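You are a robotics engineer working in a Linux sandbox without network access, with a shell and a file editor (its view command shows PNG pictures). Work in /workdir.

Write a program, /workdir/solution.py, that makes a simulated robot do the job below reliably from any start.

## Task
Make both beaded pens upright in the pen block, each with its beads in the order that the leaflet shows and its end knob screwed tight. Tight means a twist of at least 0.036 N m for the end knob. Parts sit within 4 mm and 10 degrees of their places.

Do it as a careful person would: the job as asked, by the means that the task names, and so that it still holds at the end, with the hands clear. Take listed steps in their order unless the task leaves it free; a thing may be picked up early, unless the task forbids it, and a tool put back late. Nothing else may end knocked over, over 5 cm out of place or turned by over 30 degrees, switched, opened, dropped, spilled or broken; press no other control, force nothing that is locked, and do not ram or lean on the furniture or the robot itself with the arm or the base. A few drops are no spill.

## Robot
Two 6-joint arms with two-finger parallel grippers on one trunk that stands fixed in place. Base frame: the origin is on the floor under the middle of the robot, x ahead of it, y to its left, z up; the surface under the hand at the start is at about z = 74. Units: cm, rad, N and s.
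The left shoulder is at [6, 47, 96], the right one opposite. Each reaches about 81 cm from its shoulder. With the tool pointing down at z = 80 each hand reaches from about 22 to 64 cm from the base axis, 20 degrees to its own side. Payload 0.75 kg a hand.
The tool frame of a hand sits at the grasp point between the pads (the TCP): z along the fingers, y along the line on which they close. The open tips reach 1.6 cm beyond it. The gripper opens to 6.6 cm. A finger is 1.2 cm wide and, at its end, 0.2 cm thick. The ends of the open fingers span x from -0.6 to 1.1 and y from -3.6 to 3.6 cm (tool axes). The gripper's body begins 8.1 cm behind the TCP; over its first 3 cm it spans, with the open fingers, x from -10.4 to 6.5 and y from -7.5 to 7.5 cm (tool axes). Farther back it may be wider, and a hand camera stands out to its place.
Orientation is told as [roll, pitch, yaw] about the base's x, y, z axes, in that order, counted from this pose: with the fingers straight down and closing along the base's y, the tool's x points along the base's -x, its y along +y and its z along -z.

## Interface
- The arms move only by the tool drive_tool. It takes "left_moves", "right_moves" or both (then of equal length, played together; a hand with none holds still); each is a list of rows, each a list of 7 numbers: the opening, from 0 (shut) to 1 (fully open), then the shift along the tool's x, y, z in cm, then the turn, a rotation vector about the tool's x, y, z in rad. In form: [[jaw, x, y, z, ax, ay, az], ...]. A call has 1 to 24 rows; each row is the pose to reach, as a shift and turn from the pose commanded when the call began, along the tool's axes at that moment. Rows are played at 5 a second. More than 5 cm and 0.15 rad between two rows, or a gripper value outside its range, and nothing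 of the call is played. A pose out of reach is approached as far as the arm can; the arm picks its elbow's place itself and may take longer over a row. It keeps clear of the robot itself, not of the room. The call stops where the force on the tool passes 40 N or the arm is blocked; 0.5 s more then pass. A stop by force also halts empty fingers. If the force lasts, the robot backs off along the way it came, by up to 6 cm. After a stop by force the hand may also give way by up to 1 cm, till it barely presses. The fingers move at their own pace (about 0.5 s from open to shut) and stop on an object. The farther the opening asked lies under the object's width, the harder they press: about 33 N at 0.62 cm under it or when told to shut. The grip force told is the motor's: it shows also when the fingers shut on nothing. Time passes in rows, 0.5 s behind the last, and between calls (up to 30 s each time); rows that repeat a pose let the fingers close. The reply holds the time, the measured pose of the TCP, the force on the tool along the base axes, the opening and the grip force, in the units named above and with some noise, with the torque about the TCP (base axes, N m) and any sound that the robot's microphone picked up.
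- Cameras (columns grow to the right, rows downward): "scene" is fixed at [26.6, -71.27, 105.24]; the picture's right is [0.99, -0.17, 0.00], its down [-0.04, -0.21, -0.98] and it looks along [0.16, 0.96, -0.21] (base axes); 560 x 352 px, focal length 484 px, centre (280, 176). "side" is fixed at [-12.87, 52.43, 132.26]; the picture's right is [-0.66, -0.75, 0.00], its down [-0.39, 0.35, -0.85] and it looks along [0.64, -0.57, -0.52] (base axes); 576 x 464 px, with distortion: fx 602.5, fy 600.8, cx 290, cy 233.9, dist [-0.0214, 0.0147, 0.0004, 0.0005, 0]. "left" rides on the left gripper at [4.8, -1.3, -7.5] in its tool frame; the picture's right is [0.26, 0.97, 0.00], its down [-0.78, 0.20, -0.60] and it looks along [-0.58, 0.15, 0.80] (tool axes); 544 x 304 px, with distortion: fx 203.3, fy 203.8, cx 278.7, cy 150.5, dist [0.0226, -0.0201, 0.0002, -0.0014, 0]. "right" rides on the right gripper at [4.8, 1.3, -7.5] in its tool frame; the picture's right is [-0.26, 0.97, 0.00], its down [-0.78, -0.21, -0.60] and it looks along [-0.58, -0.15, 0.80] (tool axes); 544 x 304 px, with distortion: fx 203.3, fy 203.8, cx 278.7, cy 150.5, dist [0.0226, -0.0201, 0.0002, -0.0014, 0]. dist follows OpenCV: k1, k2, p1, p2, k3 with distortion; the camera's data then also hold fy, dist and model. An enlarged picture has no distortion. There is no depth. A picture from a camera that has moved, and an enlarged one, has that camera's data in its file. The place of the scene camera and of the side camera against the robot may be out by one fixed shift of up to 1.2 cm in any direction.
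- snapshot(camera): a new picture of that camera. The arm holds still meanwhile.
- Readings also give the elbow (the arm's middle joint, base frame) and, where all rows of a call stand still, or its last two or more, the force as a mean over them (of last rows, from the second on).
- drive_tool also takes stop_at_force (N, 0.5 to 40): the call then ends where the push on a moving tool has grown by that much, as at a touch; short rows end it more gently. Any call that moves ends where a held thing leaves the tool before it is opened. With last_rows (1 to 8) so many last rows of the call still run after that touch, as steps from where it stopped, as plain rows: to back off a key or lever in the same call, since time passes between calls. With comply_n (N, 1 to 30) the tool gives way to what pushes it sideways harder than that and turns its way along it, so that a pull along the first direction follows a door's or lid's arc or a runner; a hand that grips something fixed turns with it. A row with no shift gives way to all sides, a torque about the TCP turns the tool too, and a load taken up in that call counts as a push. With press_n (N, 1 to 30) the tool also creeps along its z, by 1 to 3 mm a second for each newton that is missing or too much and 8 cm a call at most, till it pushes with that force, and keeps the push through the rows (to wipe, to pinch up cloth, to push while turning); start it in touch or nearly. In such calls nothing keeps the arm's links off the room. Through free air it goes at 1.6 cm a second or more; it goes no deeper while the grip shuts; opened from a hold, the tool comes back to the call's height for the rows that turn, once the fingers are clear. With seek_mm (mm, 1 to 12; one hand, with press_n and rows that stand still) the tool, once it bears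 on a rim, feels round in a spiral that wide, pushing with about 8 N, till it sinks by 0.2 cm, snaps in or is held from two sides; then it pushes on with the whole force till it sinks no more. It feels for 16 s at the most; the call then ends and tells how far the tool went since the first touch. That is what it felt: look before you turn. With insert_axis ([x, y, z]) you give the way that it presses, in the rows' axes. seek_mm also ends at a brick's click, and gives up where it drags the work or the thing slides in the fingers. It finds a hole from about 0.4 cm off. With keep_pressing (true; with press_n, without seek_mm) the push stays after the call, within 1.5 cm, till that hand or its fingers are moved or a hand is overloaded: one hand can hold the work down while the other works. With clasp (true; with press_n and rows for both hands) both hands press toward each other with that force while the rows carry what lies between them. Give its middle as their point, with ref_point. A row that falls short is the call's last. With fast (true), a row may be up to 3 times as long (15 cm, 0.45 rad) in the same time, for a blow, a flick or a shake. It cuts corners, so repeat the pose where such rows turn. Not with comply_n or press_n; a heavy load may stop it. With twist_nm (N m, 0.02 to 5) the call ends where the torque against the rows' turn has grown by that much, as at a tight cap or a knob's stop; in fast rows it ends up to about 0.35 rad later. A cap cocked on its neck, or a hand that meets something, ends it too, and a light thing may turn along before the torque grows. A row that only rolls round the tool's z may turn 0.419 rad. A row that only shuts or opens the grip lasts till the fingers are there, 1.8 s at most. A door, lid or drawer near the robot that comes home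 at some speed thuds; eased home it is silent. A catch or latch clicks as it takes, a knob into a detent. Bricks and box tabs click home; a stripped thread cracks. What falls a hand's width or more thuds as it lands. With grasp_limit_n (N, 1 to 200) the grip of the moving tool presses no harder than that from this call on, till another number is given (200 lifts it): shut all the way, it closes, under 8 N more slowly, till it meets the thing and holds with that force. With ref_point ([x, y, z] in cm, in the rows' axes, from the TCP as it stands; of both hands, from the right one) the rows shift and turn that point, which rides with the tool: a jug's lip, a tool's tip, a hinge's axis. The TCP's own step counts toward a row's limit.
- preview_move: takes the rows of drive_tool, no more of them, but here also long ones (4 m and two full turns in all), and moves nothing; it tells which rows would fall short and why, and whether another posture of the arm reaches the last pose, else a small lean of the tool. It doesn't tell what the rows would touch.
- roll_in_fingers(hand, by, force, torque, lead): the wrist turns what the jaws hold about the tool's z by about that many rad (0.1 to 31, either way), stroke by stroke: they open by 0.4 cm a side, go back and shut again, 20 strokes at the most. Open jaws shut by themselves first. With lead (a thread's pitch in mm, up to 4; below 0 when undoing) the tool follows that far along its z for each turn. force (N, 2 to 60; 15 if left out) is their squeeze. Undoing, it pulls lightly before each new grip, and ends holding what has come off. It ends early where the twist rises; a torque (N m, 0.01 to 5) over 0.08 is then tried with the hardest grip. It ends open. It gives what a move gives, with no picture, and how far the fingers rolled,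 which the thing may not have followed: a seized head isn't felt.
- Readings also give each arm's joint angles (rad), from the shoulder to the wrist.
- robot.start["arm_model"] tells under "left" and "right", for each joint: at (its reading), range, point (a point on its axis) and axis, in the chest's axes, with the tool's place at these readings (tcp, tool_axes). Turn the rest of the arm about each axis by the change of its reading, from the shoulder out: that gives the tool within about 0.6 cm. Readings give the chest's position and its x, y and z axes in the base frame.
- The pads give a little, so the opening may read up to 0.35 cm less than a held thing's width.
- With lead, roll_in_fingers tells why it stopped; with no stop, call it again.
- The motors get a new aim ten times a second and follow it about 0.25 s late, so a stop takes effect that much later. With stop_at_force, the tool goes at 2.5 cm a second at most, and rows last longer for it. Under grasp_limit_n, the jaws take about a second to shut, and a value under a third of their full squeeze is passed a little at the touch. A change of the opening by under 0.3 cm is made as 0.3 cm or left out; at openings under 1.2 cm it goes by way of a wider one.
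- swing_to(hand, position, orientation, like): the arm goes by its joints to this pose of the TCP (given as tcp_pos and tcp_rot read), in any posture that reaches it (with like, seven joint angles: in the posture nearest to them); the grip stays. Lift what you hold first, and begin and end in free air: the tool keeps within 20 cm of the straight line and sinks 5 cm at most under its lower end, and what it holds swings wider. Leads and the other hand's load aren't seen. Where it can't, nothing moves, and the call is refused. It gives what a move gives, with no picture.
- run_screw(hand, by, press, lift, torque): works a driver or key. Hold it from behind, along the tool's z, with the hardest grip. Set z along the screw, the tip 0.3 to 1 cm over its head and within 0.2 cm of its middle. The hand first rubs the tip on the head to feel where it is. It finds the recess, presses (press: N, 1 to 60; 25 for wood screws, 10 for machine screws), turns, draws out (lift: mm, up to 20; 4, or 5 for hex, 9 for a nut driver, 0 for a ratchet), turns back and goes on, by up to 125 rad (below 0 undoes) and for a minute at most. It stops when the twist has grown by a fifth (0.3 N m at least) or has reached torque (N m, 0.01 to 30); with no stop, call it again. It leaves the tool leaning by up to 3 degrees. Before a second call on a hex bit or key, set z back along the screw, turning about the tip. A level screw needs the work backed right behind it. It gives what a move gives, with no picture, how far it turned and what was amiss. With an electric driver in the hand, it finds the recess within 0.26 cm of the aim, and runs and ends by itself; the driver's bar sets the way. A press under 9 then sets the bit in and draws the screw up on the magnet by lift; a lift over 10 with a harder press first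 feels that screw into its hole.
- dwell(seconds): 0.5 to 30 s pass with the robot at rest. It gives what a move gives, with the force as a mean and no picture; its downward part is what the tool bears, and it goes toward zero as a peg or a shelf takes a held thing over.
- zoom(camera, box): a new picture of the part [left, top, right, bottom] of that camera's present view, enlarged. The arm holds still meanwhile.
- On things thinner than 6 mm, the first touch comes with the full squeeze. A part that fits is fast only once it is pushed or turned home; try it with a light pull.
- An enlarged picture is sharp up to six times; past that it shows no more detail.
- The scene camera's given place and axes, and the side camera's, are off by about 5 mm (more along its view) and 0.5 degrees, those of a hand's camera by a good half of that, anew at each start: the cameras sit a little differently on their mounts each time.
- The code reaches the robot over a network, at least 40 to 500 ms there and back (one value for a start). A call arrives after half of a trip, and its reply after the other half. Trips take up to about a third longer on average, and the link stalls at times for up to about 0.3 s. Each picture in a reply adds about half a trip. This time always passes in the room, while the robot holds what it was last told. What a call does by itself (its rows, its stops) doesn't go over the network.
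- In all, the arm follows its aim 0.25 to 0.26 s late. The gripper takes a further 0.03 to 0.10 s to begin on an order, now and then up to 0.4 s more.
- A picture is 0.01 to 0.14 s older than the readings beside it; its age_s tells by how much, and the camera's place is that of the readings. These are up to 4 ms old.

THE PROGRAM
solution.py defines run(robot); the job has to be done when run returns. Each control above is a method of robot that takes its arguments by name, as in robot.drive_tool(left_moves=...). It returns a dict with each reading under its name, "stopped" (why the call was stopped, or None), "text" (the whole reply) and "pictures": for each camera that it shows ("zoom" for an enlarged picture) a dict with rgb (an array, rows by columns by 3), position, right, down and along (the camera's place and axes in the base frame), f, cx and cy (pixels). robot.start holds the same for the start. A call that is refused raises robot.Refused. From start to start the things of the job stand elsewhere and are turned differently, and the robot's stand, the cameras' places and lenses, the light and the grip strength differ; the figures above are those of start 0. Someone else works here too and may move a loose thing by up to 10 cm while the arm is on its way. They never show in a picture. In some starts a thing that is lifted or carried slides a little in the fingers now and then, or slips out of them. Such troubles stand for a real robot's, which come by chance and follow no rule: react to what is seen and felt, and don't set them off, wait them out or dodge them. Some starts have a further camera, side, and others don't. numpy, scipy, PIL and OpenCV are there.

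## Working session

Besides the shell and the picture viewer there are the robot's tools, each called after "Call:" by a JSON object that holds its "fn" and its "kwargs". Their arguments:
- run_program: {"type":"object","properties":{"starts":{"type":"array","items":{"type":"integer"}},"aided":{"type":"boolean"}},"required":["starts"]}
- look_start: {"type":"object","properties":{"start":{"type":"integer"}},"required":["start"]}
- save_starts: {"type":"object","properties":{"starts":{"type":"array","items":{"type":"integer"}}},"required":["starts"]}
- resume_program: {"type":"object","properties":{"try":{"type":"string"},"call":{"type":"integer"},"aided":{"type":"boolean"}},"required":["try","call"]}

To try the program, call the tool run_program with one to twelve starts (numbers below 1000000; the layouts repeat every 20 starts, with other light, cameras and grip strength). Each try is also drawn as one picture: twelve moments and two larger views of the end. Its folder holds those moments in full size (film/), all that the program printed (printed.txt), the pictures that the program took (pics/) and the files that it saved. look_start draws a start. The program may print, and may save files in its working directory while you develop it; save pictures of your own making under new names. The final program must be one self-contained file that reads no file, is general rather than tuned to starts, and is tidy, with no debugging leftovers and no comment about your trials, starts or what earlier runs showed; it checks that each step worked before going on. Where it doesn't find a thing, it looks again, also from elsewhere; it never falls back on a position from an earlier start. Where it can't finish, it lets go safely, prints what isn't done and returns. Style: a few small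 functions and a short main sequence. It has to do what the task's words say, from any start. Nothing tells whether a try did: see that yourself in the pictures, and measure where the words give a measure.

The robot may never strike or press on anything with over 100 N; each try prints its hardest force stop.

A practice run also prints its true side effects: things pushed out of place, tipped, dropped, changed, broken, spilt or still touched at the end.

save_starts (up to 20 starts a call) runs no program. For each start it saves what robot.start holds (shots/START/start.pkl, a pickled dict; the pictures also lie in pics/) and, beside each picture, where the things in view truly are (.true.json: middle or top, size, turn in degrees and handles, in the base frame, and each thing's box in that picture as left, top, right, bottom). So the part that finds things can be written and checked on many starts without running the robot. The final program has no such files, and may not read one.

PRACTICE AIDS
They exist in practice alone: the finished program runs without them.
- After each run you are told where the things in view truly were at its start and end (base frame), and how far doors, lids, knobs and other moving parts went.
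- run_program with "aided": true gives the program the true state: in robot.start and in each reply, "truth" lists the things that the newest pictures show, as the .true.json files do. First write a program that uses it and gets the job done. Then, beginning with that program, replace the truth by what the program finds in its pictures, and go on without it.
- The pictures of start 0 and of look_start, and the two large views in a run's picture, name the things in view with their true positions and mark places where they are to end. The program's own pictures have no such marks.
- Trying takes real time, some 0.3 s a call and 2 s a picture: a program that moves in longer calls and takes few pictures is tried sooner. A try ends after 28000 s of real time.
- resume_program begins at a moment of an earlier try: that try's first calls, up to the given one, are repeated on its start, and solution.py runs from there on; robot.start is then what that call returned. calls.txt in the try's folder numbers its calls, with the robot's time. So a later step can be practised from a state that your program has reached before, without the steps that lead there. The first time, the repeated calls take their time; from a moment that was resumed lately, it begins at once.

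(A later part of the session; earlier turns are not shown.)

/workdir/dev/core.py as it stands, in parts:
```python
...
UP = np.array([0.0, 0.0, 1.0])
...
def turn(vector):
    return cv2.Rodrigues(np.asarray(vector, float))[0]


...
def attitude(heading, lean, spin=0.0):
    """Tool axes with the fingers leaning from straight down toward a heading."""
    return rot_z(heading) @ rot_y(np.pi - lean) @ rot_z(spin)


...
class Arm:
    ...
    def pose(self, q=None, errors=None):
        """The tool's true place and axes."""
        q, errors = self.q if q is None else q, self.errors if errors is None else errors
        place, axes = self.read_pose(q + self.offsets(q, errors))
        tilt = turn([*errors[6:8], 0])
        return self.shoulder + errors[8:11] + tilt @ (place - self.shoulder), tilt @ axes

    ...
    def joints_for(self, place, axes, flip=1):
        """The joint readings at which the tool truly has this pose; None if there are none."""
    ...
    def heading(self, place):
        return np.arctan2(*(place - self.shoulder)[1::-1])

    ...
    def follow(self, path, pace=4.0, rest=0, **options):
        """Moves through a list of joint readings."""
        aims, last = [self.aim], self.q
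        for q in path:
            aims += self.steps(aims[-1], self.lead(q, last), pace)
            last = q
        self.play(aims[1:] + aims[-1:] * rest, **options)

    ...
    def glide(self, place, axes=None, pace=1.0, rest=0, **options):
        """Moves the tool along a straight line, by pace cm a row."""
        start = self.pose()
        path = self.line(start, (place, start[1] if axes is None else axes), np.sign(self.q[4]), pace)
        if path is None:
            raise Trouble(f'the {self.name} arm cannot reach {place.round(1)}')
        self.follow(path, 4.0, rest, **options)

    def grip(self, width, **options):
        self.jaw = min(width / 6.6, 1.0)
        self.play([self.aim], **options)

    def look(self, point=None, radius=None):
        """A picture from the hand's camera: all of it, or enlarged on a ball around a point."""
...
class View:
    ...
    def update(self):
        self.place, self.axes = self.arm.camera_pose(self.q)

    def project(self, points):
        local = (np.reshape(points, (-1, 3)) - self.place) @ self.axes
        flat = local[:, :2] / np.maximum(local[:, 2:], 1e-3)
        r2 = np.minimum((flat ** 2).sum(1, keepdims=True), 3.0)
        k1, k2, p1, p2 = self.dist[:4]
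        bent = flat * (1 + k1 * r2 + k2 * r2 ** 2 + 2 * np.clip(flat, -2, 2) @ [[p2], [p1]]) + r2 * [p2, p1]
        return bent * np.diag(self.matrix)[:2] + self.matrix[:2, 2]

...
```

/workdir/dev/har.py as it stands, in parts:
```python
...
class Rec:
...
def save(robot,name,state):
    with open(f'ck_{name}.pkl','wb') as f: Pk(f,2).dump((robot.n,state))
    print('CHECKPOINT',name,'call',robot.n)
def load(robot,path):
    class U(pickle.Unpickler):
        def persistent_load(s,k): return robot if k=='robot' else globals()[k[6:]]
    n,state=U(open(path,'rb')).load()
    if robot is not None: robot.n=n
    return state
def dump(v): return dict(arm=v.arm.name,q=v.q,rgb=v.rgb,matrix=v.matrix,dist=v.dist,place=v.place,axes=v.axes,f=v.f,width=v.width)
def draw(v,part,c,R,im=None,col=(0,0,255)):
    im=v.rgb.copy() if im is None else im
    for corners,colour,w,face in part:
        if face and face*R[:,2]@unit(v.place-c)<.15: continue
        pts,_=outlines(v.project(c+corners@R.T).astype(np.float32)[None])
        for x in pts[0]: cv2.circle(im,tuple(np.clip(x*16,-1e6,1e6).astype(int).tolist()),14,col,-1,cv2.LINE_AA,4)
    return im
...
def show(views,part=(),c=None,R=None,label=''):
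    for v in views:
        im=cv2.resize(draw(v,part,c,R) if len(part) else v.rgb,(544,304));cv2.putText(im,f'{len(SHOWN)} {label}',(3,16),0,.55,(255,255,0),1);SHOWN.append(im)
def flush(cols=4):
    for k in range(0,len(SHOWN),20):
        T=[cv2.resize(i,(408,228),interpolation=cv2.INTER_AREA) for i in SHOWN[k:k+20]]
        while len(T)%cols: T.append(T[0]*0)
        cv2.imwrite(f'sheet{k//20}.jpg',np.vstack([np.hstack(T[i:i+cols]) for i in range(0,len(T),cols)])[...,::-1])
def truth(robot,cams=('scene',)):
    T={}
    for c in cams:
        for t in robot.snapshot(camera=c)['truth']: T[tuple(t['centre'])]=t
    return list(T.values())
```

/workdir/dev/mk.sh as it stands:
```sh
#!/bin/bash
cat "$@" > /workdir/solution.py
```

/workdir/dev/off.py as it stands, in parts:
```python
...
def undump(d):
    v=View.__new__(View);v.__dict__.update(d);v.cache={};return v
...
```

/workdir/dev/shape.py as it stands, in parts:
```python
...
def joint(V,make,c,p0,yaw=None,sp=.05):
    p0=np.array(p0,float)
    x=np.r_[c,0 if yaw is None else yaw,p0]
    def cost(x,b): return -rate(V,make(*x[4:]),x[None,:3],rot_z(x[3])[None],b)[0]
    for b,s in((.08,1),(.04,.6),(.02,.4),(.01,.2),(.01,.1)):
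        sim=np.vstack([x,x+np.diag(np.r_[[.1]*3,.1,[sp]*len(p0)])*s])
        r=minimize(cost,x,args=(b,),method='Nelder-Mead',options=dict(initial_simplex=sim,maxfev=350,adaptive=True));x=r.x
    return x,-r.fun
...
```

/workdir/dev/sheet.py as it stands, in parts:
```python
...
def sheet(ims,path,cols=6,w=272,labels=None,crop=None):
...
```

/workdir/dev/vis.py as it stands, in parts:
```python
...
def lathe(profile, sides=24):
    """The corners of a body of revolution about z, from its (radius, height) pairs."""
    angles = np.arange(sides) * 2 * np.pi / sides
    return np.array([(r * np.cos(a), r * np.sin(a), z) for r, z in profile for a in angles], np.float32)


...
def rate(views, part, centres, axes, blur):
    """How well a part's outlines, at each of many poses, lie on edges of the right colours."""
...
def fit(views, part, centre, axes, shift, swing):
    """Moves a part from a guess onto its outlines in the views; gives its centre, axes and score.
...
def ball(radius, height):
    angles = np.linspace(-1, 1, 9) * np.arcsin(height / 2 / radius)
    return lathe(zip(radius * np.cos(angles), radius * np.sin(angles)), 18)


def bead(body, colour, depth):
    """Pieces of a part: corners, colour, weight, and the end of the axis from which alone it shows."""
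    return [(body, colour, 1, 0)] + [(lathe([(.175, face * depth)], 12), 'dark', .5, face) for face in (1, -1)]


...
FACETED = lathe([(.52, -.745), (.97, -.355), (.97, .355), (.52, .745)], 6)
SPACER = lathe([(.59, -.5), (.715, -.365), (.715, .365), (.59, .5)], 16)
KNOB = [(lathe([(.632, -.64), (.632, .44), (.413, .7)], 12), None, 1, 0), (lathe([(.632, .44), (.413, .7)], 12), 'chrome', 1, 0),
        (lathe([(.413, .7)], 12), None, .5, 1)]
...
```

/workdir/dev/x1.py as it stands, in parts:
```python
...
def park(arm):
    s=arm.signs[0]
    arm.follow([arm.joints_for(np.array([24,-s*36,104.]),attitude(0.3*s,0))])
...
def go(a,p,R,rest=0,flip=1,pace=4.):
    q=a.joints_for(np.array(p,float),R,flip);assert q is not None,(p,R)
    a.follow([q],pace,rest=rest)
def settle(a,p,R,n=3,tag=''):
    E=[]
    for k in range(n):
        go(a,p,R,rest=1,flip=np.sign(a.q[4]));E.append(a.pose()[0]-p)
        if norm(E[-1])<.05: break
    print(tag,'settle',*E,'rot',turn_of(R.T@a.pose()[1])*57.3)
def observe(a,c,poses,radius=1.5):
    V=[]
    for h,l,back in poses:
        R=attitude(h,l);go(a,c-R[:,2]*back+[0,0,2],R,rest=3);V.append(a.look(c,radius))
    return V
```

View /workdir/runs/011_start17/sheet0.jpg

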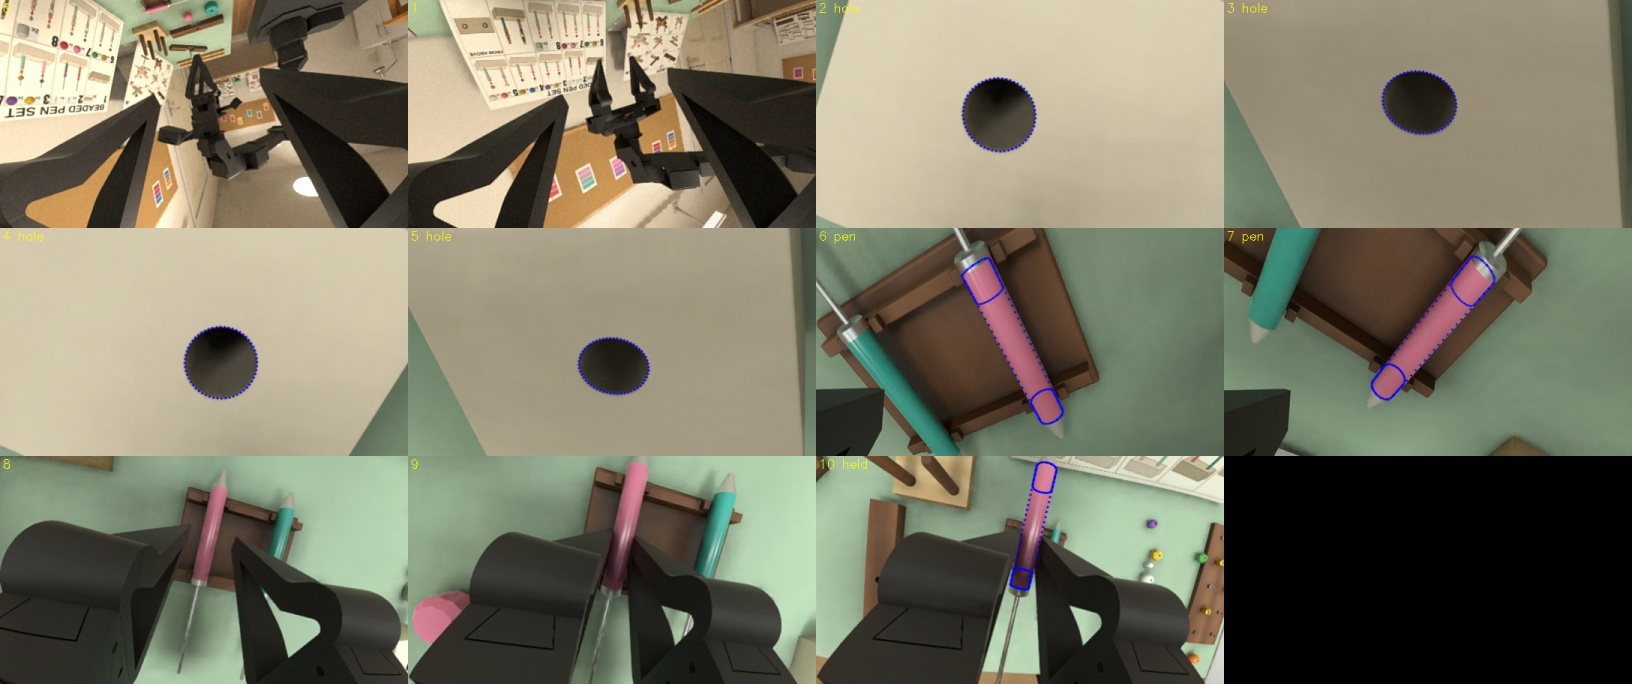

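```bash
cd /workdir && ls runs/011_start17 runs/011_start17/film
```

```text
runs/011_start17:
calls.txt
ck_cal.pkl
ck_held.pkl
ck_seen.pkl
film
film.png
pics
printed.txt
sheet0.jpg
solution.py

runs/011_start17/film:
00_0s.png
01_11s.png
02_23s.png
03_35s.png
04_46s.png
05_58s.png
06_77s.png
07_88s.png
08_104s.png
09_117s.png
10_132s.png
11_140s.png
```

```bash
cd /workdir && cat > dev/e6.py <<'E'
def run(robot):
    robot=Rec(robot)
    try: main(robot)
    finally: flush()
def info(a,tag=''):
    r=a.reply;n=a.name;print(tag,'t',r['time'],'pos',a.pose()[0],'F',r.get(n+'_mean force',r[n+'_ft_force']),'M',r[n+'_moment'],'w',a.width,r[n+'_grip_force'],{k:r[k] for k in r if 'sound' in k or 'heard' in k},r['stopped'])
def main(robot):
    S=load(robot,'/workdir/runs/011_start17/ck_held.pkl');L,Rr=arms=S['arms'];hc,hR=S['held'];hole=S['holes'][1]
    h=L.heading(hole)+.5
    z=hR[:,2];A=attitude(h,np.arccos(-z[2]));A=turn(np.cross(A@z,UP))@A;print(A@z)
    tip=hc-8.15*z
    at=lambda dz:hole+[0,0,dz]-A@tip
    L.glide(L.pose()[0]+[-4,0,6],pace=3)
    go(L,at(10),A);L.glide(at(1),A);settle(L,at(1),A);show([L.look()])
    q=None
    for l in(.7,.9):
        B=attitude(Rr.heading(hole),l);q=Rr.joints_for(hole-B[:,2]*14+[0,0,6],B)
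        if q is not None:break
    Rr.follow([q],rest=3);show([Rr.look(hole+[0,0,1],2)])
    for dz in(0,-.8,-1.6,-2.2,-2.8,-3.2,-3.6,-4.0):
        L.glide(at(dz),A,pace=.4,rest=2);p,R=L.pose();info(L,f'{dz} {p+R@tip-hole}')
        if (p+R@tip-hole)[2]>dz+.5:break
    show([Rr.look(hole+[0,0,2],4)])
    save(robot,'in',dict(S,arms=arms))
    L.grip(3);L.glide(L.pose()[0]-A[:,2]*5,A,rest=2);show([L.look()])
    show([Rr.look()]);
    for t in truth(robot): 
        if 'blank' in t['name']: print(t)
    top=hole+[0,0,13.3]
    V=observe(L,top,[(h-.8,.2,5),(h-.8,.8,5),(h,1.2,5)],2);show(V)
    save(robot,'pen',dict(S,arms=arms,V=V))
E
dev/mk.sh dev/core.py dev/vis.py dev/har.py dev/x1.py dev/e6.py
```

```text
(no output)
```

Call:
{"fn": "resume_program", "kwargs": {"try": "runs/011_start17", "call": 87, "aided": true}}

```text
start 17: the program ran to its end; ended at 183 s after 28 calls; force stops 0; side effects: none; picture: runs/012_start17/film.png
truly, at the start (base frame, cm): pen block middle [34.8, 3.9, 75.9], turned 5.0 degrees; round bead middle [55.5, 3.2, 74.7], turned 61.0 degrees; spacer bead middle [41.2, -13.1, 75.8], turned -92.0 degrees; large bead middle [45.6, 1.8, 75.0], turned -90.0 degrees; faceted bead middle [51.4, -9.6, 74.7], turned 158.0 degrees; round bead middle [32.1, -6.0, 74.7], turned 44.0 degrees; pen blank middle [44.4, 26.8, 76.2], turned -94.0 degrees; faceted bead middle [50.2, 0.9, 74.7], turned -138.0 degrees; round bead middle [46.2, -18.0, 76.1], turned 34.0 degrees; large bead middle [30.3, -15.1, 75.0], turned -58.0 degrees; spacer bead middle [51.2, -13.4, 75.8], turned -92.0 degrees; round bead middle [38.5, -2.6, 74.7], turned 98.0 degrees; pen blank middle [44.1, 21.2, 76.2], turned -94.0 degrees; end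 knob middle [44.4, 14.1, 74.7], turned 22.0 degrees; end knob middle [48.2, 2.0, 74.7], turned -87.0 degrees; pen rest middle [47.4, 23.8, 75.0], turned -94.0 degrees
truly, at the end (base frame, cm): pen block middle [34.8, 3.9, 75.9], turned 5.0 degrees; round bead middle [55.5, 3.2, 74.7], turned 61.0 degrees; spacer bead middle [41.2, -13.1, 75.8], turned -92.0 degrees; large bead middle [45.6, 1.8, 75.0], turned -90.0 degrees; faceted bead middle [51.4, -9.6, 74.7], turned 158.0 degrees; round bead middle [32.1, -6.0, 74.7], turned 44.0 degrees; pen blank middle [38.8, 4.2, 82.7], turned 51.0 degrees; faceted bead middle [50.2, 0.9, 74.7], turned -138.0 degrees; round bead middle [46.2, -18.0, 76.1], turned 34.0 degrees; large bead middle [30.3, -15.1, 75.0], turned -58.0 degrees; spacer bead middle [51.2, -13.4, 75.8], turned -92.0 degrees; round bead middle [38.5, -2.6, 74.7], turned 98.0 degrees; pen blank middle [44.1, 21.3, 76.2], turned -93.0 degrees; end knob middle [44.4, 14.1, 74.7], turned 22.0 degrees; end knob middle [48.2, 2.0, 74.7], turned -87.0 degrees; bead board middle [46.2, -15.8, 74.9], turned -92.0 degrees
[-0. -0.  1.]
 settle [ 0.01  0.01 -0.12] [-0.05 -0.01 -0.28] [ 0.13 -0.06  0.23] rot [ 0.11 -0.37 -0.1 ]
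0 [ 0.18 -0.25  0.36] t 157.8 pos [38.77  4.09 84.07] F [-2.48, 6.5, 3.96] M [0.06, 0.25, -0.09] w 1.06 17.8 {} None
-0.8 [-0.02 -0.01 -0.63] t 159.4 pos [38.57  4.25 83.09] F [1.43, -1.74, 3.03] M [-0.04, 0.27, -0.04] w 1.06 17.6 {} None
-1.6 [-0.01  0.04 -1.65] t 161.0 pos [38.61  4.3  82.07] F [-2.89, 5.92, 4.28] M [-0.03, 0.26, -0.09] w 1.06 17.7 {} None
-2.2 [ 0.05 -0.09 -2.22] t 162.4 pos [38.62  4.18 81.5 ] F [-1.76, 4.54, 4.12] M [-0.02, 0.26, -0.08] w 1.06 17.9 {} None
-2.8 [-0.    0.   -2.73] t 163.8 pos [38.6   4.29 80.99] F [-2.54, 6.21, 4.4] M [0.08, 0.29, -0.1] w 1.06 17.3 {} None
-3.2 [ 0.17 -0.18 -2.78] t 165.2 pos [38.71  4.13 80.94] F [-5.12, 7.98, 10.4] M [0.1, 0.28, -0.1] w 1.06 17.9 {} None
-3.6 [ 0.29 -0.31 -2.94] t 166.8 pos [38.83  4.02 80.78] F [-3.37, 7.64, 14.18] M [0.07, 0.27, -0.1] w 1.06 18.0 {} None
CHECKPOINT in call 104
{'name': 'pen blank', 'centre': [38.8, 4.2, 82.7], 'size': [1.2, 1.2, 16.3], 'yaw': 51.0, 'tilt': 1, 'foot_top_z': [74.6, 90.9]}
{'name': 'pen blank', 'centre': [44.1, 21.3, 76.2], 'size': [1.2, 1.2, 16.3], 'yaw': -93.0, 'tilt': 90, 'foot_top_z': [75.4, 77.0]}
CHECKPOINT pen call 115
```

View /workdir/runs/012_start17/sheet0.jpg

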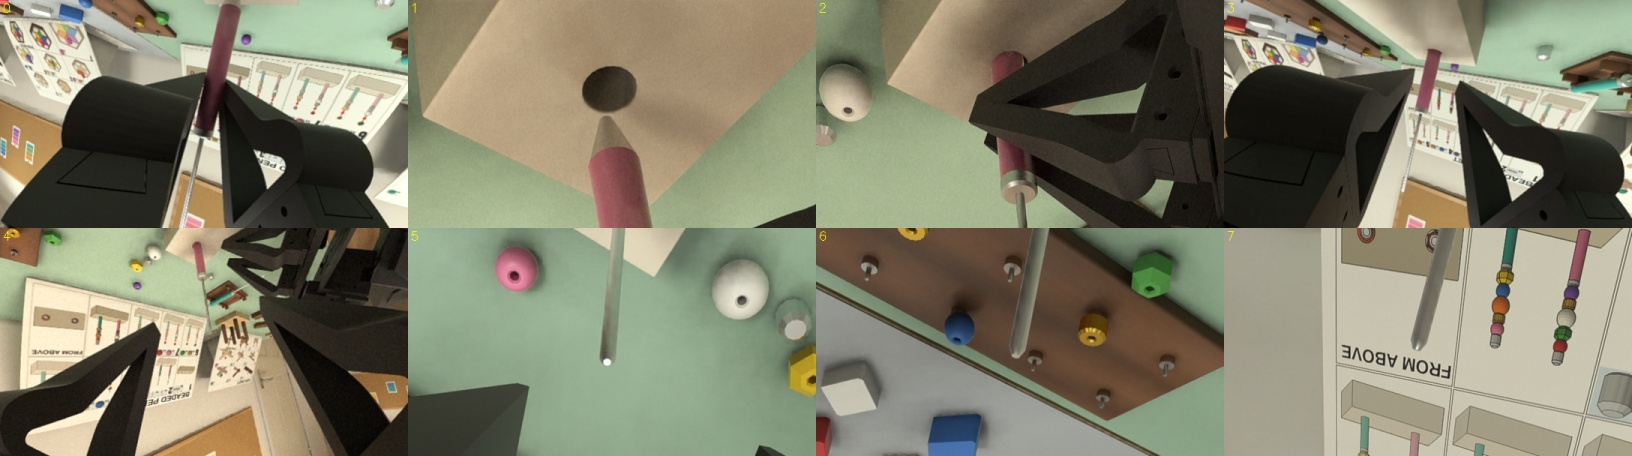

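```bash
cd /workdir && cat > /tmp/a.py <<'E'
import os;os.environ['PARTS']='core vis har x1'
from dev.shape import *
S=load(None,'runs/012_start17/ck_pen.pkl');V=S['V'];top=S['holes'][1]+[0,0,13.3]
def make(r,z,r2): return [(lathe([(r,-2.5),(r,-z),(r2,0)],12),None,1,0),(lathe([(r,-.5),(r,-z),(r2,0)],12),None,1,0)]
c,R,s=fit(V,make(.15,.2,.06),top,np.eye(3),.4,[.02,.02,0]);print(c-top,R[:,2],s)
for W in (V[:2],V[1:],V[::2]):
    c1,R1,s=fit(W,make(.15,.2,.06),top,np.eye(3),.4,[.02,.02,0]);print(c1-top,R1[:,2],s)
x,s=joint(V,make,c,[.15,.2,.06],sp=.03);print(x[:3]-top,x[4:].round(3).tolist(),s)
sheet([draw(v,make(*x[4:]),x[:3],R)[60:240,180:360] for v in V],'v/f.png',cols=3,w=500,crop=1)
E
dev/py /tmp/a.py
```

```text
[ 0.09 -0.19 -0.13] [ 0.01 -0.01  1.  ] 0.5764149030049642
[ 0.02 -0.04 -0.03] [-0.    0.01  1.  ] 0.5694202780723572
[ 0.1  -0.19 -0.13] [ 0.01 -0.01  1.  ] 0.58474962413311
[ 0.07 -0.17 -0.27] [-0.01  0.01  1.  ] 0.5530950576066971
[ 0.09 -0.18 -0.15] [0.155, 0.205, 0.081] 0.5445027550061544
```

View /workdir/v/f.png

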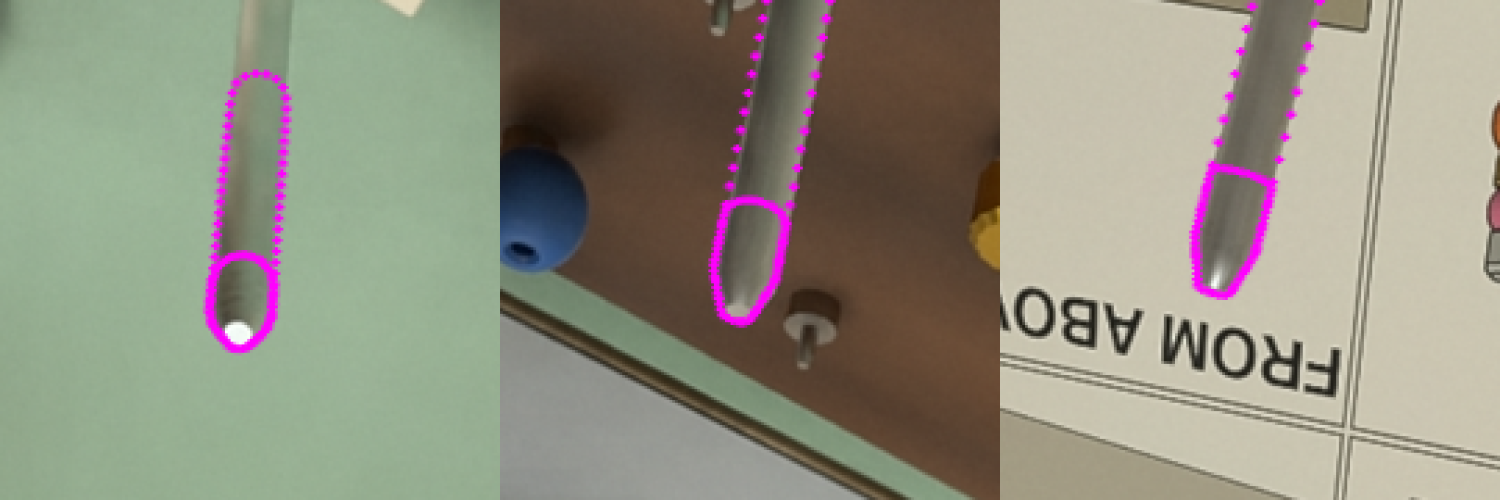

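```bash
cd /workdir && cat >> dev/vis.py <<'E'
ROD = [(lathe([(.15, -length), (.15, -.2), (.065, 0)], 12), None, 1, 0) for length in (2.5, .45)]
BEADS = {c: bead(ball(.8, 1.43), c, .6) for c in ('purple', 'red', 'blue', 'pink')}
BEADS.update({c: bead(ball(1.05, 1.93), c, .875) for c in ('white', 'orange')})
BEADS.update({c: bead(FACETED, c, .655) for c in ('green', 'yellow')})
BEADS['gold'] = bead(SPACER, 'gold', .43) + [(lathe([(.59, .5)], 16), None, .5, 1)]
BEADS['knob'] = KNOB
HALF = dict(purple=.715, red=.715, blue=.715, pink=.715, white=.965, orange=.965, green=.745, yellow=.745, gold=.5, knob=.68)
E
cat >> dev/x1.py <<'E'
def info(a,tag=''):
    r=a.reply;n=a.name;print(tag,'t',r['time'],'pos',a.pose()[0],'F',r.get(n+'_mean force',r[n+'_ft_force']),'M',r[n+'_moment'],'w',a.width,r[n+'_grip_force'],{k:r[k] for k in r if 'sound' in k or 'heard' in k},r['stopped'])
def pick(a,name,c,lean,head=None):
    part=BEADS[name];h=a.heading(c) if head is None else head;a.jaw=4/6.6
    go(a,c+[0,0,22],attitude(h,lean))
    V=observe(a,c,[(a.heading(c)+.6,.75,7),(a.heading(c)-.4,.7,7)])
    c,R,sc=fit(V,part,c,np.eye(3),.5,[0,0,.5*(name in('green','yellow'))]);show(V,part,c,R,name);print(name,c,sc)
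    if name in('green','yellow'):
        y=np.arctan2(R[1,0],R[0,0]);h=h+(y-h+np.pi/6)%(np.pi/3)-np.pi/6
    A=attitude(h,lean);g=c-A[:,2]*.95+[0,0,.1]
    go(a,g+[0,0,4],A);a.glide(g,A,pace=.6);settle(a,g,A,2)
    a.grip(0,grasp_limit_n=15);info(a,'gripped')
    p,A1=a.pose();hc,hR=A1.T@(c-p),A1.T@R
    a.glide(g+[0,0,20],A,pace=2,rest=2);p,A1=a.pose();v=a.look(p+A1@hc,1.5);p,A1=a.pose(v.q)
    c,R,sc=fit([v],part,p+A1@hc,A1@hR,.15,[.03,.03,.1]);show([v],part,c,R,'held');print('held',hc,hR[:,2],A1.T@(c-p),A1.T@R[:,2],sc)
    return A1.T@(c-p),A1.T@R
def rod(a,top,lean=.8):
    V=[];h=a.heading(top)
    for d in(.5,-.4):
        A=attitude(h+d,lean);go(a,top-A[:,2]*3+[0,0,3.5],A,rest=3);V.append(a.look(top,1.5))
    c,R,s=fit(V,ROD,top,np.eye(3),[.35,.35,.15],[.02,.02,0]);show(V,ROD,c,R,'rod');print('rod',c,R[:,2],s)
    return c
E
cat > dev/e7.py <<'E'
def run(robot):
    robot=Rec(robot)
    try: main(robot)
    finally: flush()
def main(robot):
    S=load(robot,'/workdir/runs/012_start17/ck_pen.pkl');L,Rr=arms=S['arms'];hole=S['holes'][1];top=hole+[.09,-.19,13.17]
    L.glide(L.pose()[0]+[0,0,8],pace=3);Rr.glide(Rr.pose()[0]+[-3,-5,12],pace=3);park(Rr);park(L)
    G=[]
    Rr.jaw=1;go(Rr,[34,-10,108],attitude(1.2,1.5))
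    for w,sp in((1.6,0),(1.6,-1.0),(1.6,-1.57),(4,0)):
        L.jaw=w/6.6;go(L,[36,3,108],attitude(-1.4,.0,sp),rest=3);p,A=L.pose()
        G.append((p,A,L.width,dump(Rr.look(p,3)),dump(Rr.look())))
    pickle.dump(G,open('grip.pkl','wb'))
    park(Rr);park(L)
    seat=top[2]-7.65
    for name,c,a,lean in(('purple',[55.5,3.2,74.7],L,.7),('gold',[41.2,-13.1,75.8],Rr,.5),('white',[45.6,1.8,75.],L,.5),('green',[51.4,-9.6,74.7],Rr,.6),('red',[32.1,-6,74.7],Rr,.5)):
        hc,hR=pick(a,name,np.array(c)+[0,0,-.2],lean)
        top=rod(a,top)
        A=attitude(a.heading(top),lean);A=turn(np.cross(A@hR[:,2],UP))@A
        at=lambda dz:top+[0,0,dz+HALF[name]]-A@hc
        go(a,at(3),A);a.glide(at(.6),A,pace=.5);settle(a,at(.6),A,4);show([a.look(top,1.8)])
        for dz in(0,-.5,-1.2):
            if top[2]+dz<seat+.1:break
            a.glide(at(dz),A,pace=.3,rest=1);info(a,f'{dz} {a.pose()[0]-at(dz)}')
        show([a.look(top,1.8)])
        if seat+.8<top[2]-1.2: a.glide(at(seat+.8-top[2]),A,pace=.6,rest=1);info(a,'down')
        a.grip(3.5);info(a,'open');a.glide(a.pose()[0]-A[:,2]*4+[0,0,1],A);a.glide(a.pose()[0]*[1,1,0]+[0,0,100],A,pace=3);show([a.look()]);park(a)
        seat+=2*HALF[name]
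        save(robot,name,dict(S,arms=arms,top=top))
E
dev/mk.sh dev/core.py dev/vis.py dev/har.py dev/x1.py dev/e7.py
```

```text
(no output)
```

Call:
{"fn": "resume_program", "kwargs": {"try": "runs/012_start17", "call": 115, "aided": true}}

```text
start 17: the program crashed; ended at 199 s after 6 calls; force stops 0; side effects: none; picture: runs/013_start17/film.png
truly, at the start (base frame, cm): pen block middle [34.8, 3.9, 75.9], turned 5.0 degrees; round bead middle [55.5, 3.2, 74.7], turned 61.0 degrees; spacer bead middle [41.2, -13.1, 75.8], turned -92.0 degrees; large bead middle [45.6, 1.8, 75.0], turned -90.0 degrees; faceted bead middle [51.4, -9.6, 74.7], turned 158.0 degrees; round bead middle [32.1, -6.0, 74.7], turned 44.0 degrees; pen blank middle [44.4, 26.8, 76.2], turned -94.0 degrees; faceted bead middle [50.2, 0.9, 74.7], turned -138.0 degrees; round bead middle [46.2, -18.0, 76.1], turned 34.0 degrees; large bead middle [30.3, -15.1, 75.0], turned -58.0 degrees; spacer bead middle [51.2, -13.4, 75.8], turned -92.0 degrees; round bead middle [38.5, -2.6, 74.7], turned 98.0 degrees; pen blank middle [44.1, 21.2, 76.2], turned -94.0 degrees; end knob middle [44.4, 14.1, 74.7], turned 22.0 degrees; end knob middle [48.2, 2.0, 74.7], turned -87.0 degrees; pen rest middle [47.4, 23.8, 75.0], turned -94.0 degrees
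truly, at the end (base frame, cm): pen block middle [34.7, 4.0, 75.9], turned 5.0 degrees; round bead middle [55.5, 3.2, 74.7], turned 61.0 degrees; spacer bead middle [41.2, -13.1, 75.8], turned -92.0 degrees; large bead middle [45.6, 1.8, 75.0], turned -90.0 degrees; faceted bead middle [51.4, -9.6, 74.7], turned 158.0 degrees; round bead middle [32.1, -6.0, 74.7], turned 44.0 degrees; pen blank middle [38.7, 4.4, 82.7], turned 51.0 degrees; faceted bead middle [50.2, 0.9, 74.7], turned -138.0 degrees; round bead middle [46.2, -18.0, 76.1], turned 34.0 degrees; large bead middle [30.3, -15.1, 75.0], turned -58.0 degrees; spacer bead middle [51.2, -13.4, 75.8], turned -92.0 degrees; round bead middle [38.5, -2.6, 74.7], turned 98.0 degrees; pen blank middle [44.1, 21.3, 76.2], turned -93.0 degrees; end knob middle [44.4, 14.1, 74.7], turned 22.0 degrees; end knob middle [48.2, 2.0, 74.7], turned -87.0 degrees; spacer ring middle [32.4, 36.5, 75.0], turned -90.0 degrees
Traceback (most recent call last):
  File "solution.py", line 580, in run
    try: main(robot)
         ~~~~^^^^^^^
  File "solution.py", line 588, in main
    L.jaw=w/6.6;go(L,[36,3,108],attitude(-1.4,.0,sp),rest=3);p,A=L.pose()
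                ~~^^^^^^^^^^^^^^^^^^^^^^^^^^^^^^^^^^^^^^^^^^
  File "solution.py", line 543, in go
    q=a.joints_for(np.array(p,float),R,flip);assert q is not None,(p,R)
                                                    ^^^^^^^^^^^^^
AssertionError: ([36, 3, 108], array([[-0.17,  0.99,  0.  ],
       [ 0.99,  0.17, -0.  ],
       [-0.  ,  0.  , -1.  ]]))
```

```bash
cd /workdir && sed -i 's|L.glide(L.pose()\[0\]+\[0,0,8\],pace=3);Rr.glide(Rr.pose()\[0\]+\[-3,-5,12\],pace=3);park(Rr);park(L)|L.glide(L.pose()[0]+[0,0,8],pace=3);Rr.glide(Rr.pose()[0]-Rr.pose()[1][:,2]*10+[0,0,4],pace=3);park(Rr);park(L)|; s|go(L,\[36,3,108\]|go(L,[34,8,103]|; s|go(Rr,\[34,-10,108\],attitude(1.2,1.5))|go(Rr,[32,-4,106],attitude(1.3,1.1))|' dev/e7.py && dev/mk.sh dev/core.py dev/vis.py dev/har.py dev/x1.py dev/e7.py
```

```text
(no output)
```

Call:
{"fn": "resume_program", "kwargs": {"try": "runs/012_start17", "call": 115, "aided": true}}

```text
start 17: the program crashed; ended at 337 s after 94 calls; force stops 1, the hardest at 47 N; side effects: bp bead01 is still touched; bp pink is still touched; picture: runs/014_start17/film.png
truly, at the start (base frame, cm): pen block middle [34.8, 3.9, 75.9], turned 5.0 degrees; round bead middle [55.5, 3.2, 74.7], turned 61.0 degrees; spacer bead middle [41.2, -13.1, 75.8], turned -92.0 degrees; large bead middle [45.6, 1.8, 75.0], turned -90.0 degrees; faceted bead middle [51.4, -9.6, 74.7], turned 158.0 degrees; round bead middle [32.1, -6.0, 74.7], turned 44.0 degrees; pen blank middle [44.4, 26.8, 76.2], turned -94.0 degrees; faceted bead middle [50.2, 0.9, 74.7], turned -138.0 degrees; round bead middle [46.2, -18.0, 76.1], turned 34.0 degrees; large bead middle [30.3, -15.1, 75.0], turned -58.0 degrees; spacer bead middle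 [51.2, -13.4, 75.8], turned -92.0 degrees; round bead middle [38.5, -2.6, 74.7], turned 98.0 degrees; pen blank middle [44.1, 21.2, 76.2], turned -94.0 degrees; end knob middle [44.4, 14.1, 74.7], turned 22.0 degrees; end knob middle [48.2, 2.0, 74.7], turned -87.0 degrees; pen rest middle [47.4, 23.8, 75.0], turned -94.0 degrees
truly, at the end (base frame, cm): pen block middle [37.8, 4.4, 76.9], turned 8.0 degrees; round bead middle [36.5, 32.2, 74.8], turned -30.0 degrees; spacer bead middle [42.8, 1.9, 84.0], turned -72.0 degrees; large bead middle [45.7, 1.6, 75.0], turned -89.0 degrees; faceted bead middle [51.4, -9.6, 74.7], turned 158.0 degrees; round bead middle [32.1, -6.0, 74.7], turned 44.0 degrees; pen blank middle [42.6, 2.3, 83.1], turned 51.0 degrees; faceted bead middle [50.2, 0.9, 74.7], turned -138.0 degrees; round bead middle [45.9, -18.8, 76.0], turned 38.0 degrees; large bead middle [30.3, -15.1, 75.0], turned -58.0 degrees; spacer bead middle [50.9, -13.6, 75.8], turned -91.0 degrees; round bead middle [38.5, -2.6, 74.7], turned 98.0 degrees; pen blank middle [44.1, 21.3, 76.2], turned -93.0 degrees; end knob middle [44.4, 14.1, 74.7], turned 22.0 degrees; end knob middle [48.2, 2.0, 74.7], turned -87.0 degrees; bead board middle [45.9, -16.2, 74.9], turned -90.0 degrees
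0 {} None
CHECKPOINT purple call 167
gold [ 41.26 -13.14  75.73] 1.209779754281044
 settle [0.03 0.18 0.17] [0.02 0.18 0.15] rot [ 0.01 -0.25 -0.12]
gripped t 287.8 pos [ 41.12 -13.45  76.86] F [-0.95, -0.79, 7.52] M [0.04, 0.05, -0.06] w 1.38 12.4 {} None
held [0.27 0.13 1.14] [-0.48 -0.   -0.88] [ 0.18 -0.01  1.14] [-0.5  -0.02 -0.87] 1.030338168144226
rod [39.35  3.49 90.75] [ 0.03 -0.05  1.  ] 0.5895441323518753
 settle [ 0.08 -0.09 -0.26] [-0.09 -0.1  -0.13] [-0.05  0.14  0.06] [-0.12 -0.02 -0.17] rot [ 0.16  0.18 -0.29]
0 [ 0.14 -0.07  0.38] t 306.5 pos [39.24  3.1  92.71] F [0.8, 3.4, 3.3] M [-0.25, 0.06, -0.01] w 1.38 12.7 {} None
-0.5 [-0.13  0.11  0.12] t 307.9 pos [38.96  3.28 91.96] F [-0.1, -1.2, 3.2] M [0.01, 0.1, 0.0] w 1.38 12.4 {} None
-1.2 [0.12 0.03 0.06] t 309.3 pos [39.21  3.19 91.19] F [-0.3, 0.8, 3.4] M [-0.17, 0.14, -0.06] w 1.38 13.0 {} None
down t 311.9 pos [39.04  3.33 87.19] F [1.5, 3.1, 3.5] M [-0.16, 0.18, -0.05] w 1.38 12.8 {} None
open t 313.3 pos [39.03  3.33 87.18] F [0.71, 1.68, -0.13] M [0.05, -0.13, 0.01] w 3.48 0.0 {} None
CHECKPOINT gold call 200
white [45.7   1.69 74.87] 0.47243789583444595
Traceback (most recent call last):
  File "solution.py", line 580, in run
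    try: main(robot)
         ~~~~^^^^^^^
  File "solution.py", line 594, in main
    hc,hR=pick(a,name,np.array(c)+[0,0,-.2],lean)
          ~~~~^^^^^^^^^^^^^^^^^^^^^^^^^^^^^^^^^^^
  File "solution.py", line 566, in pick
    go(a,g+[0,0,4],A);a.glide(g,A,pace=.6);settle(a,g,A,2)
                                           ~~~~~~^^^^^^^^^
  File "solution.py", line 548, in settle
    go(a,p,R,rest=1,flip=np.sign(a.q[4]));E.append(a.pose()[0]-p)
    ~~^^^^^^^^^^^^^^^^^^^^^^^^^^^^^^^^^^^
  File "solution.py", line 544, in go
    a.follow([q],pace,rest=rest)
    ~~~~~~~~^^^^^^^^^^^^^^^^^^^^
  File "solution.py", line 193, in follow
    self.play(aims[1:] + aims[-1:] * rest, **options)
    ~~~~~~~~~^^^^^^^^^^^^^^^^^^^^^^^^^^^^^^^^^^^^^^^^
  File "solution.py", line 169, in play
    raise Trouble(f'the {self.name} arm stopped: {self.reply["stopped"]}')
<run_path>.Trouble: the left arm stopped: stopped in row 2 (left hand): the force on the tool passed its limit at 47 N (the readings are from after the stop); the commanded pose is now the measured one
```

View /workdir/runs/014_start17/sheet0.jpg

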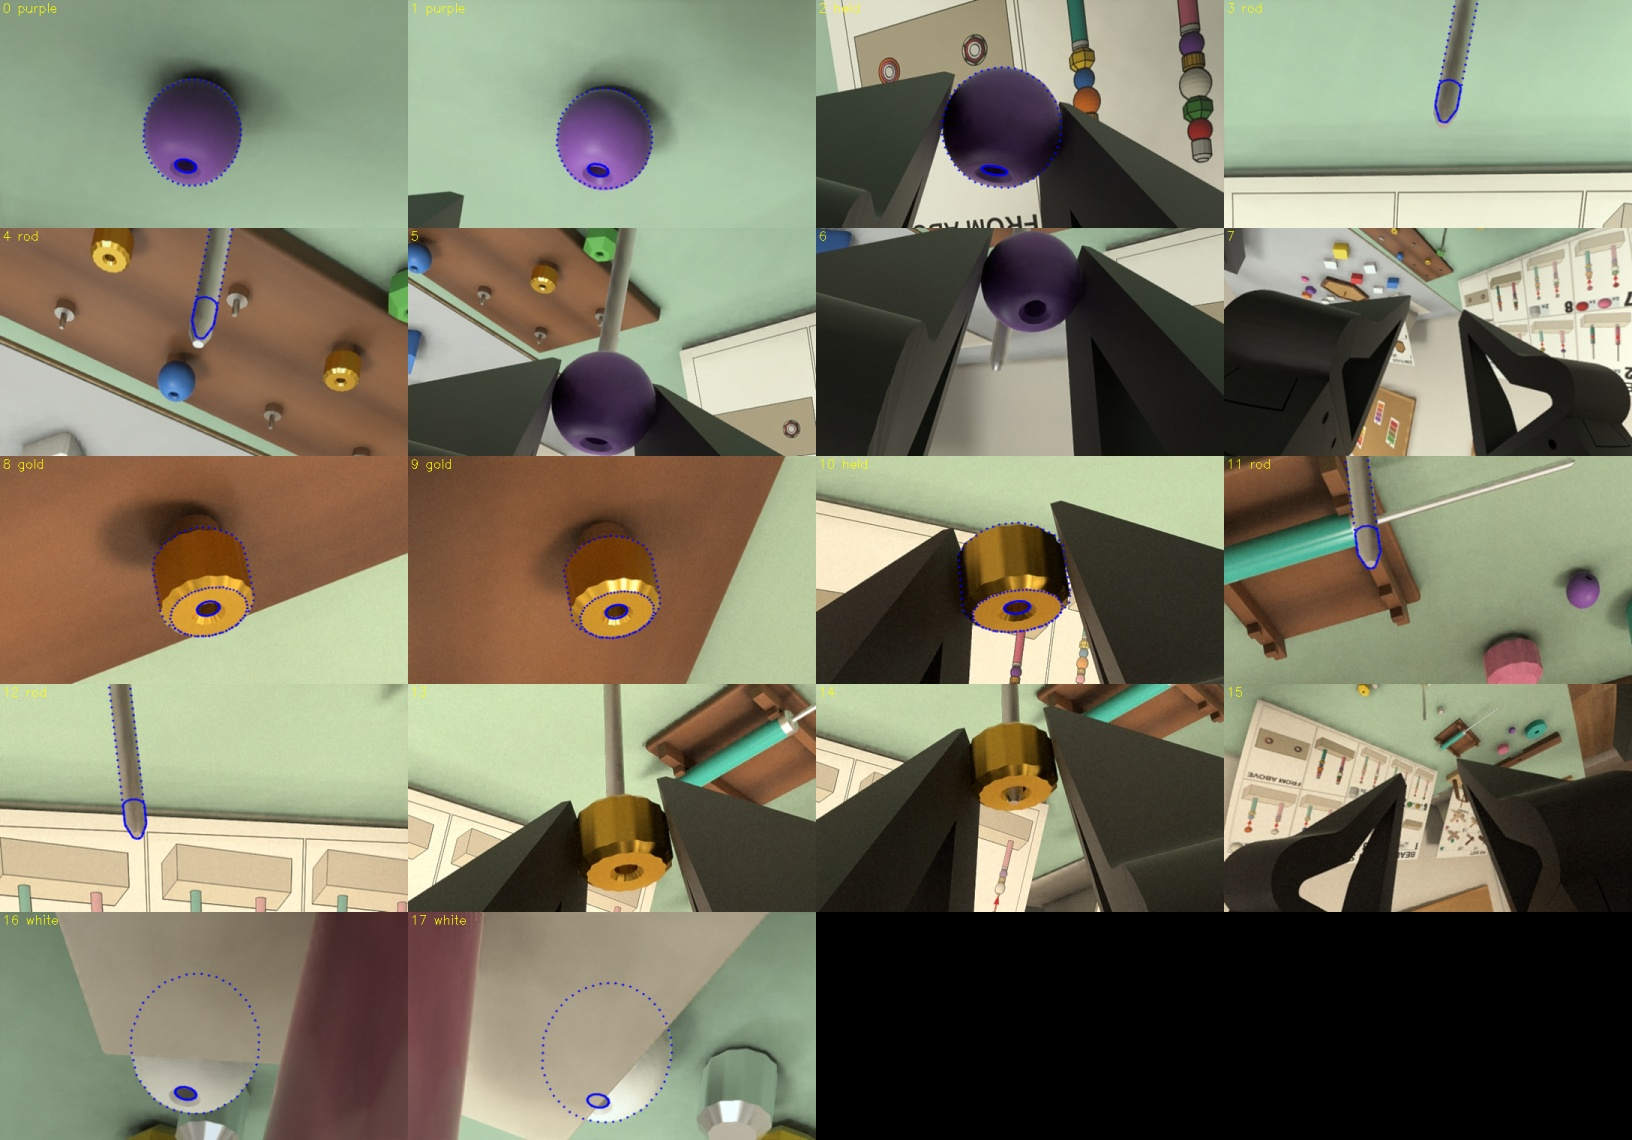

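View /workdir/runs/014_start17/film.png

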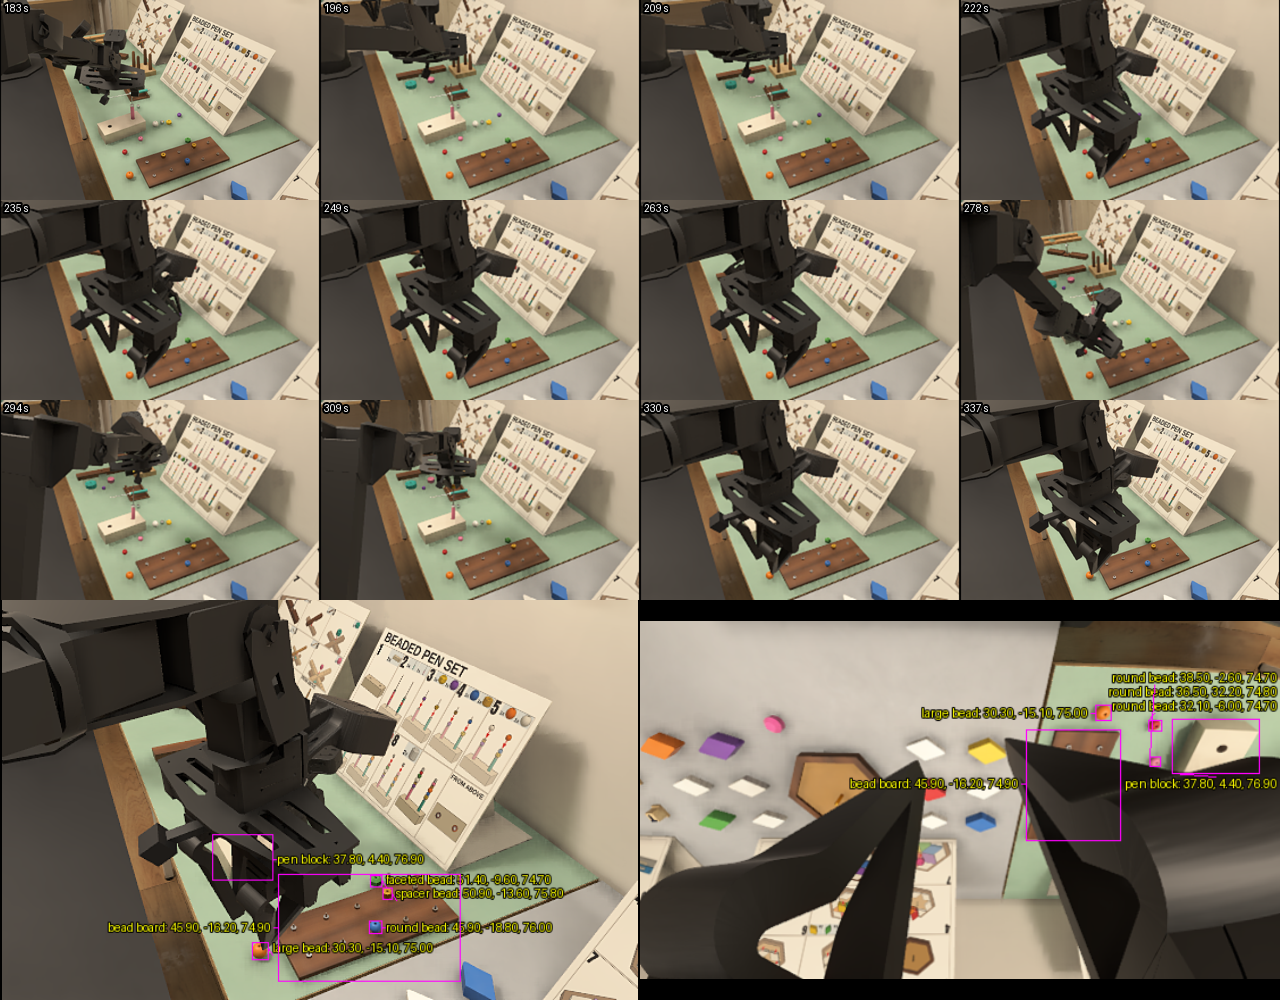

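```bash
cd /workdir && head -20 runs/014_start17/printed.txt
```

```text
purple [55.57  3.06 74.6 ] 0.8602523803710938
 settle [ 0.36 -0.15  0.49] [ 0.34 -0.14  0.49] rot [ 0.17 -0.88  0.27]
gripped t 234.9 pos [55.11  3.13 75.93] F [4.43, -3.46, 8.64] M [-0.22, -0.29, -0.02] w 1.52 12.8 {} None
held [0.57 0.25 1.26] [-0.65  0.   -0.76] [0.32 0.04 1.27] [-0.67  0.01 -0.74] 0.7207086763351618
rod [38.76  4.31 90.65] [-0.    0.01  1.  ] 0.5530998110771179
 settle [-0.04  0.13 -0.12] [ 0.   -0.07 -0.07] [ 0.04 -0.07 -0.06] [-0.1   0.05 -0.16] rot [0.06 0.21 0.16]
0 [0.01 0.07 0.38] t 254.2 pos [38.35  4.83 92.89] F [-1.1, 0.2, 3.5] M [0.15, 0.07, -0.02] w 1.5 16.1 {} None
-0.5 [ 0.26 -0.21  0.67] t 255.6 pos [38.6   4.56 92.68] F [1.3, -0.6, 7.1] M [0.07, 0.14, 0.04] w 1.46 14.4 {} None
-1.2 [-0.18  0.17 -0.68] t 257.4 pos [38.16  4.93 90.63] F [-1.4, 1.0, 1.4] M [-0.04, -0.11, -0.03] w 1.48 15.2 {} None
down t 260.1 pos [38.46  4.82 85.91] F [-0.1, -0.9, 4.5] M [0.25, 0.12, 0.01] w 1.48 15.0 {} None
open t 261.5 pos [38.44  4.83 85.86] F [0.54, -1.04, 3.61] M [0.22, 0.18, 0.09] w 3.48 0.0 {} None
CHECKPOINT purple call 167
gold [ 41.26 -13.14  75.73] 1.209779754281044
 settle [0.03 0.18 0.17] [0.02 0.18 0.15] rot [ 0.01 -0.25 -0.12]
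gripped t 287.8 pos [ 41.12 -13.45  76.86] F [-0.95, -0.79, 7.52] M [0.04, 0.05, -0.06] w 1.38 12.4 {} None
held [0.27 0.13 1.14] [-0.48 -0.   -0.88] [ 0.18 -0.01  1.14] [-0.5  -0.02 -0.87] 1.030338168144226
rod [39.35  3.49 90.75] [ 0.03 -0.05  1.  ] 0.5895441323518753
 settle [ 0.08 -0.09 -0.26] [-0.09 -0.1  -0.13] [-0.05  0.14  0.06] [-0.12 -0.02 -0.17] rot [ 0.16  0.18 -0.29]
0 [ 0.14 -0.07  0.38] t 306.5 pos [39.24  3.1  92.71] F [0.8, 3.4, 3.3] M [-0.25, 0.06, -0.01] w 1.38 12.7 {} None
-0.5 [-0.13  0.11  0.12] t 307.9 pos [38.96  3.28 91.96] F [-0.1, -1.2, 3.2] M [0.01, 0.1, 0.0] w 1.38 12.4 {} None
```

```bash
cd /workdir
cat > /tmp/a.py <<'E'
from dev.off import *
G=pickle.load(open('runs/014_start17/grip.pkl','rb'))
ims=[]
for p,A,w,z,f in G:
    z,f=undump(z),undump(f);print(w,A.T@(z.place-p))
    im=cv2.LUT(z.rgb,(255*(np.arange(256)/255)**.5).astype(np.uint8))
    for k,col in enumerate([(255,0,0),(0,255,0),(0,0,255)]):
        for t in np.arange(-3,3.1,1):
            x=z.project(p+A[:,k]*t)[0];cv2.circle(im,tuple(x.astype(int).tolist()),3 if t>0 else 2,col,-1)
    ims+=[im,cv2.LUT(f.rgb,(255*(np.arange(256)/255)**.5).astype(np.uint8))]
sheet(ims,'v/f.png',cols=2,w=760)
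E
dev/py /tmp/a.py
```

```text
1.76 [-18.17  -8.73  -2.58]
1.76 [ -1.83 -20.04  -1.64]
1.76 [  9.15 -17.97  -1.08]
3.96 [-18.07  -8.81  -1.33]
```

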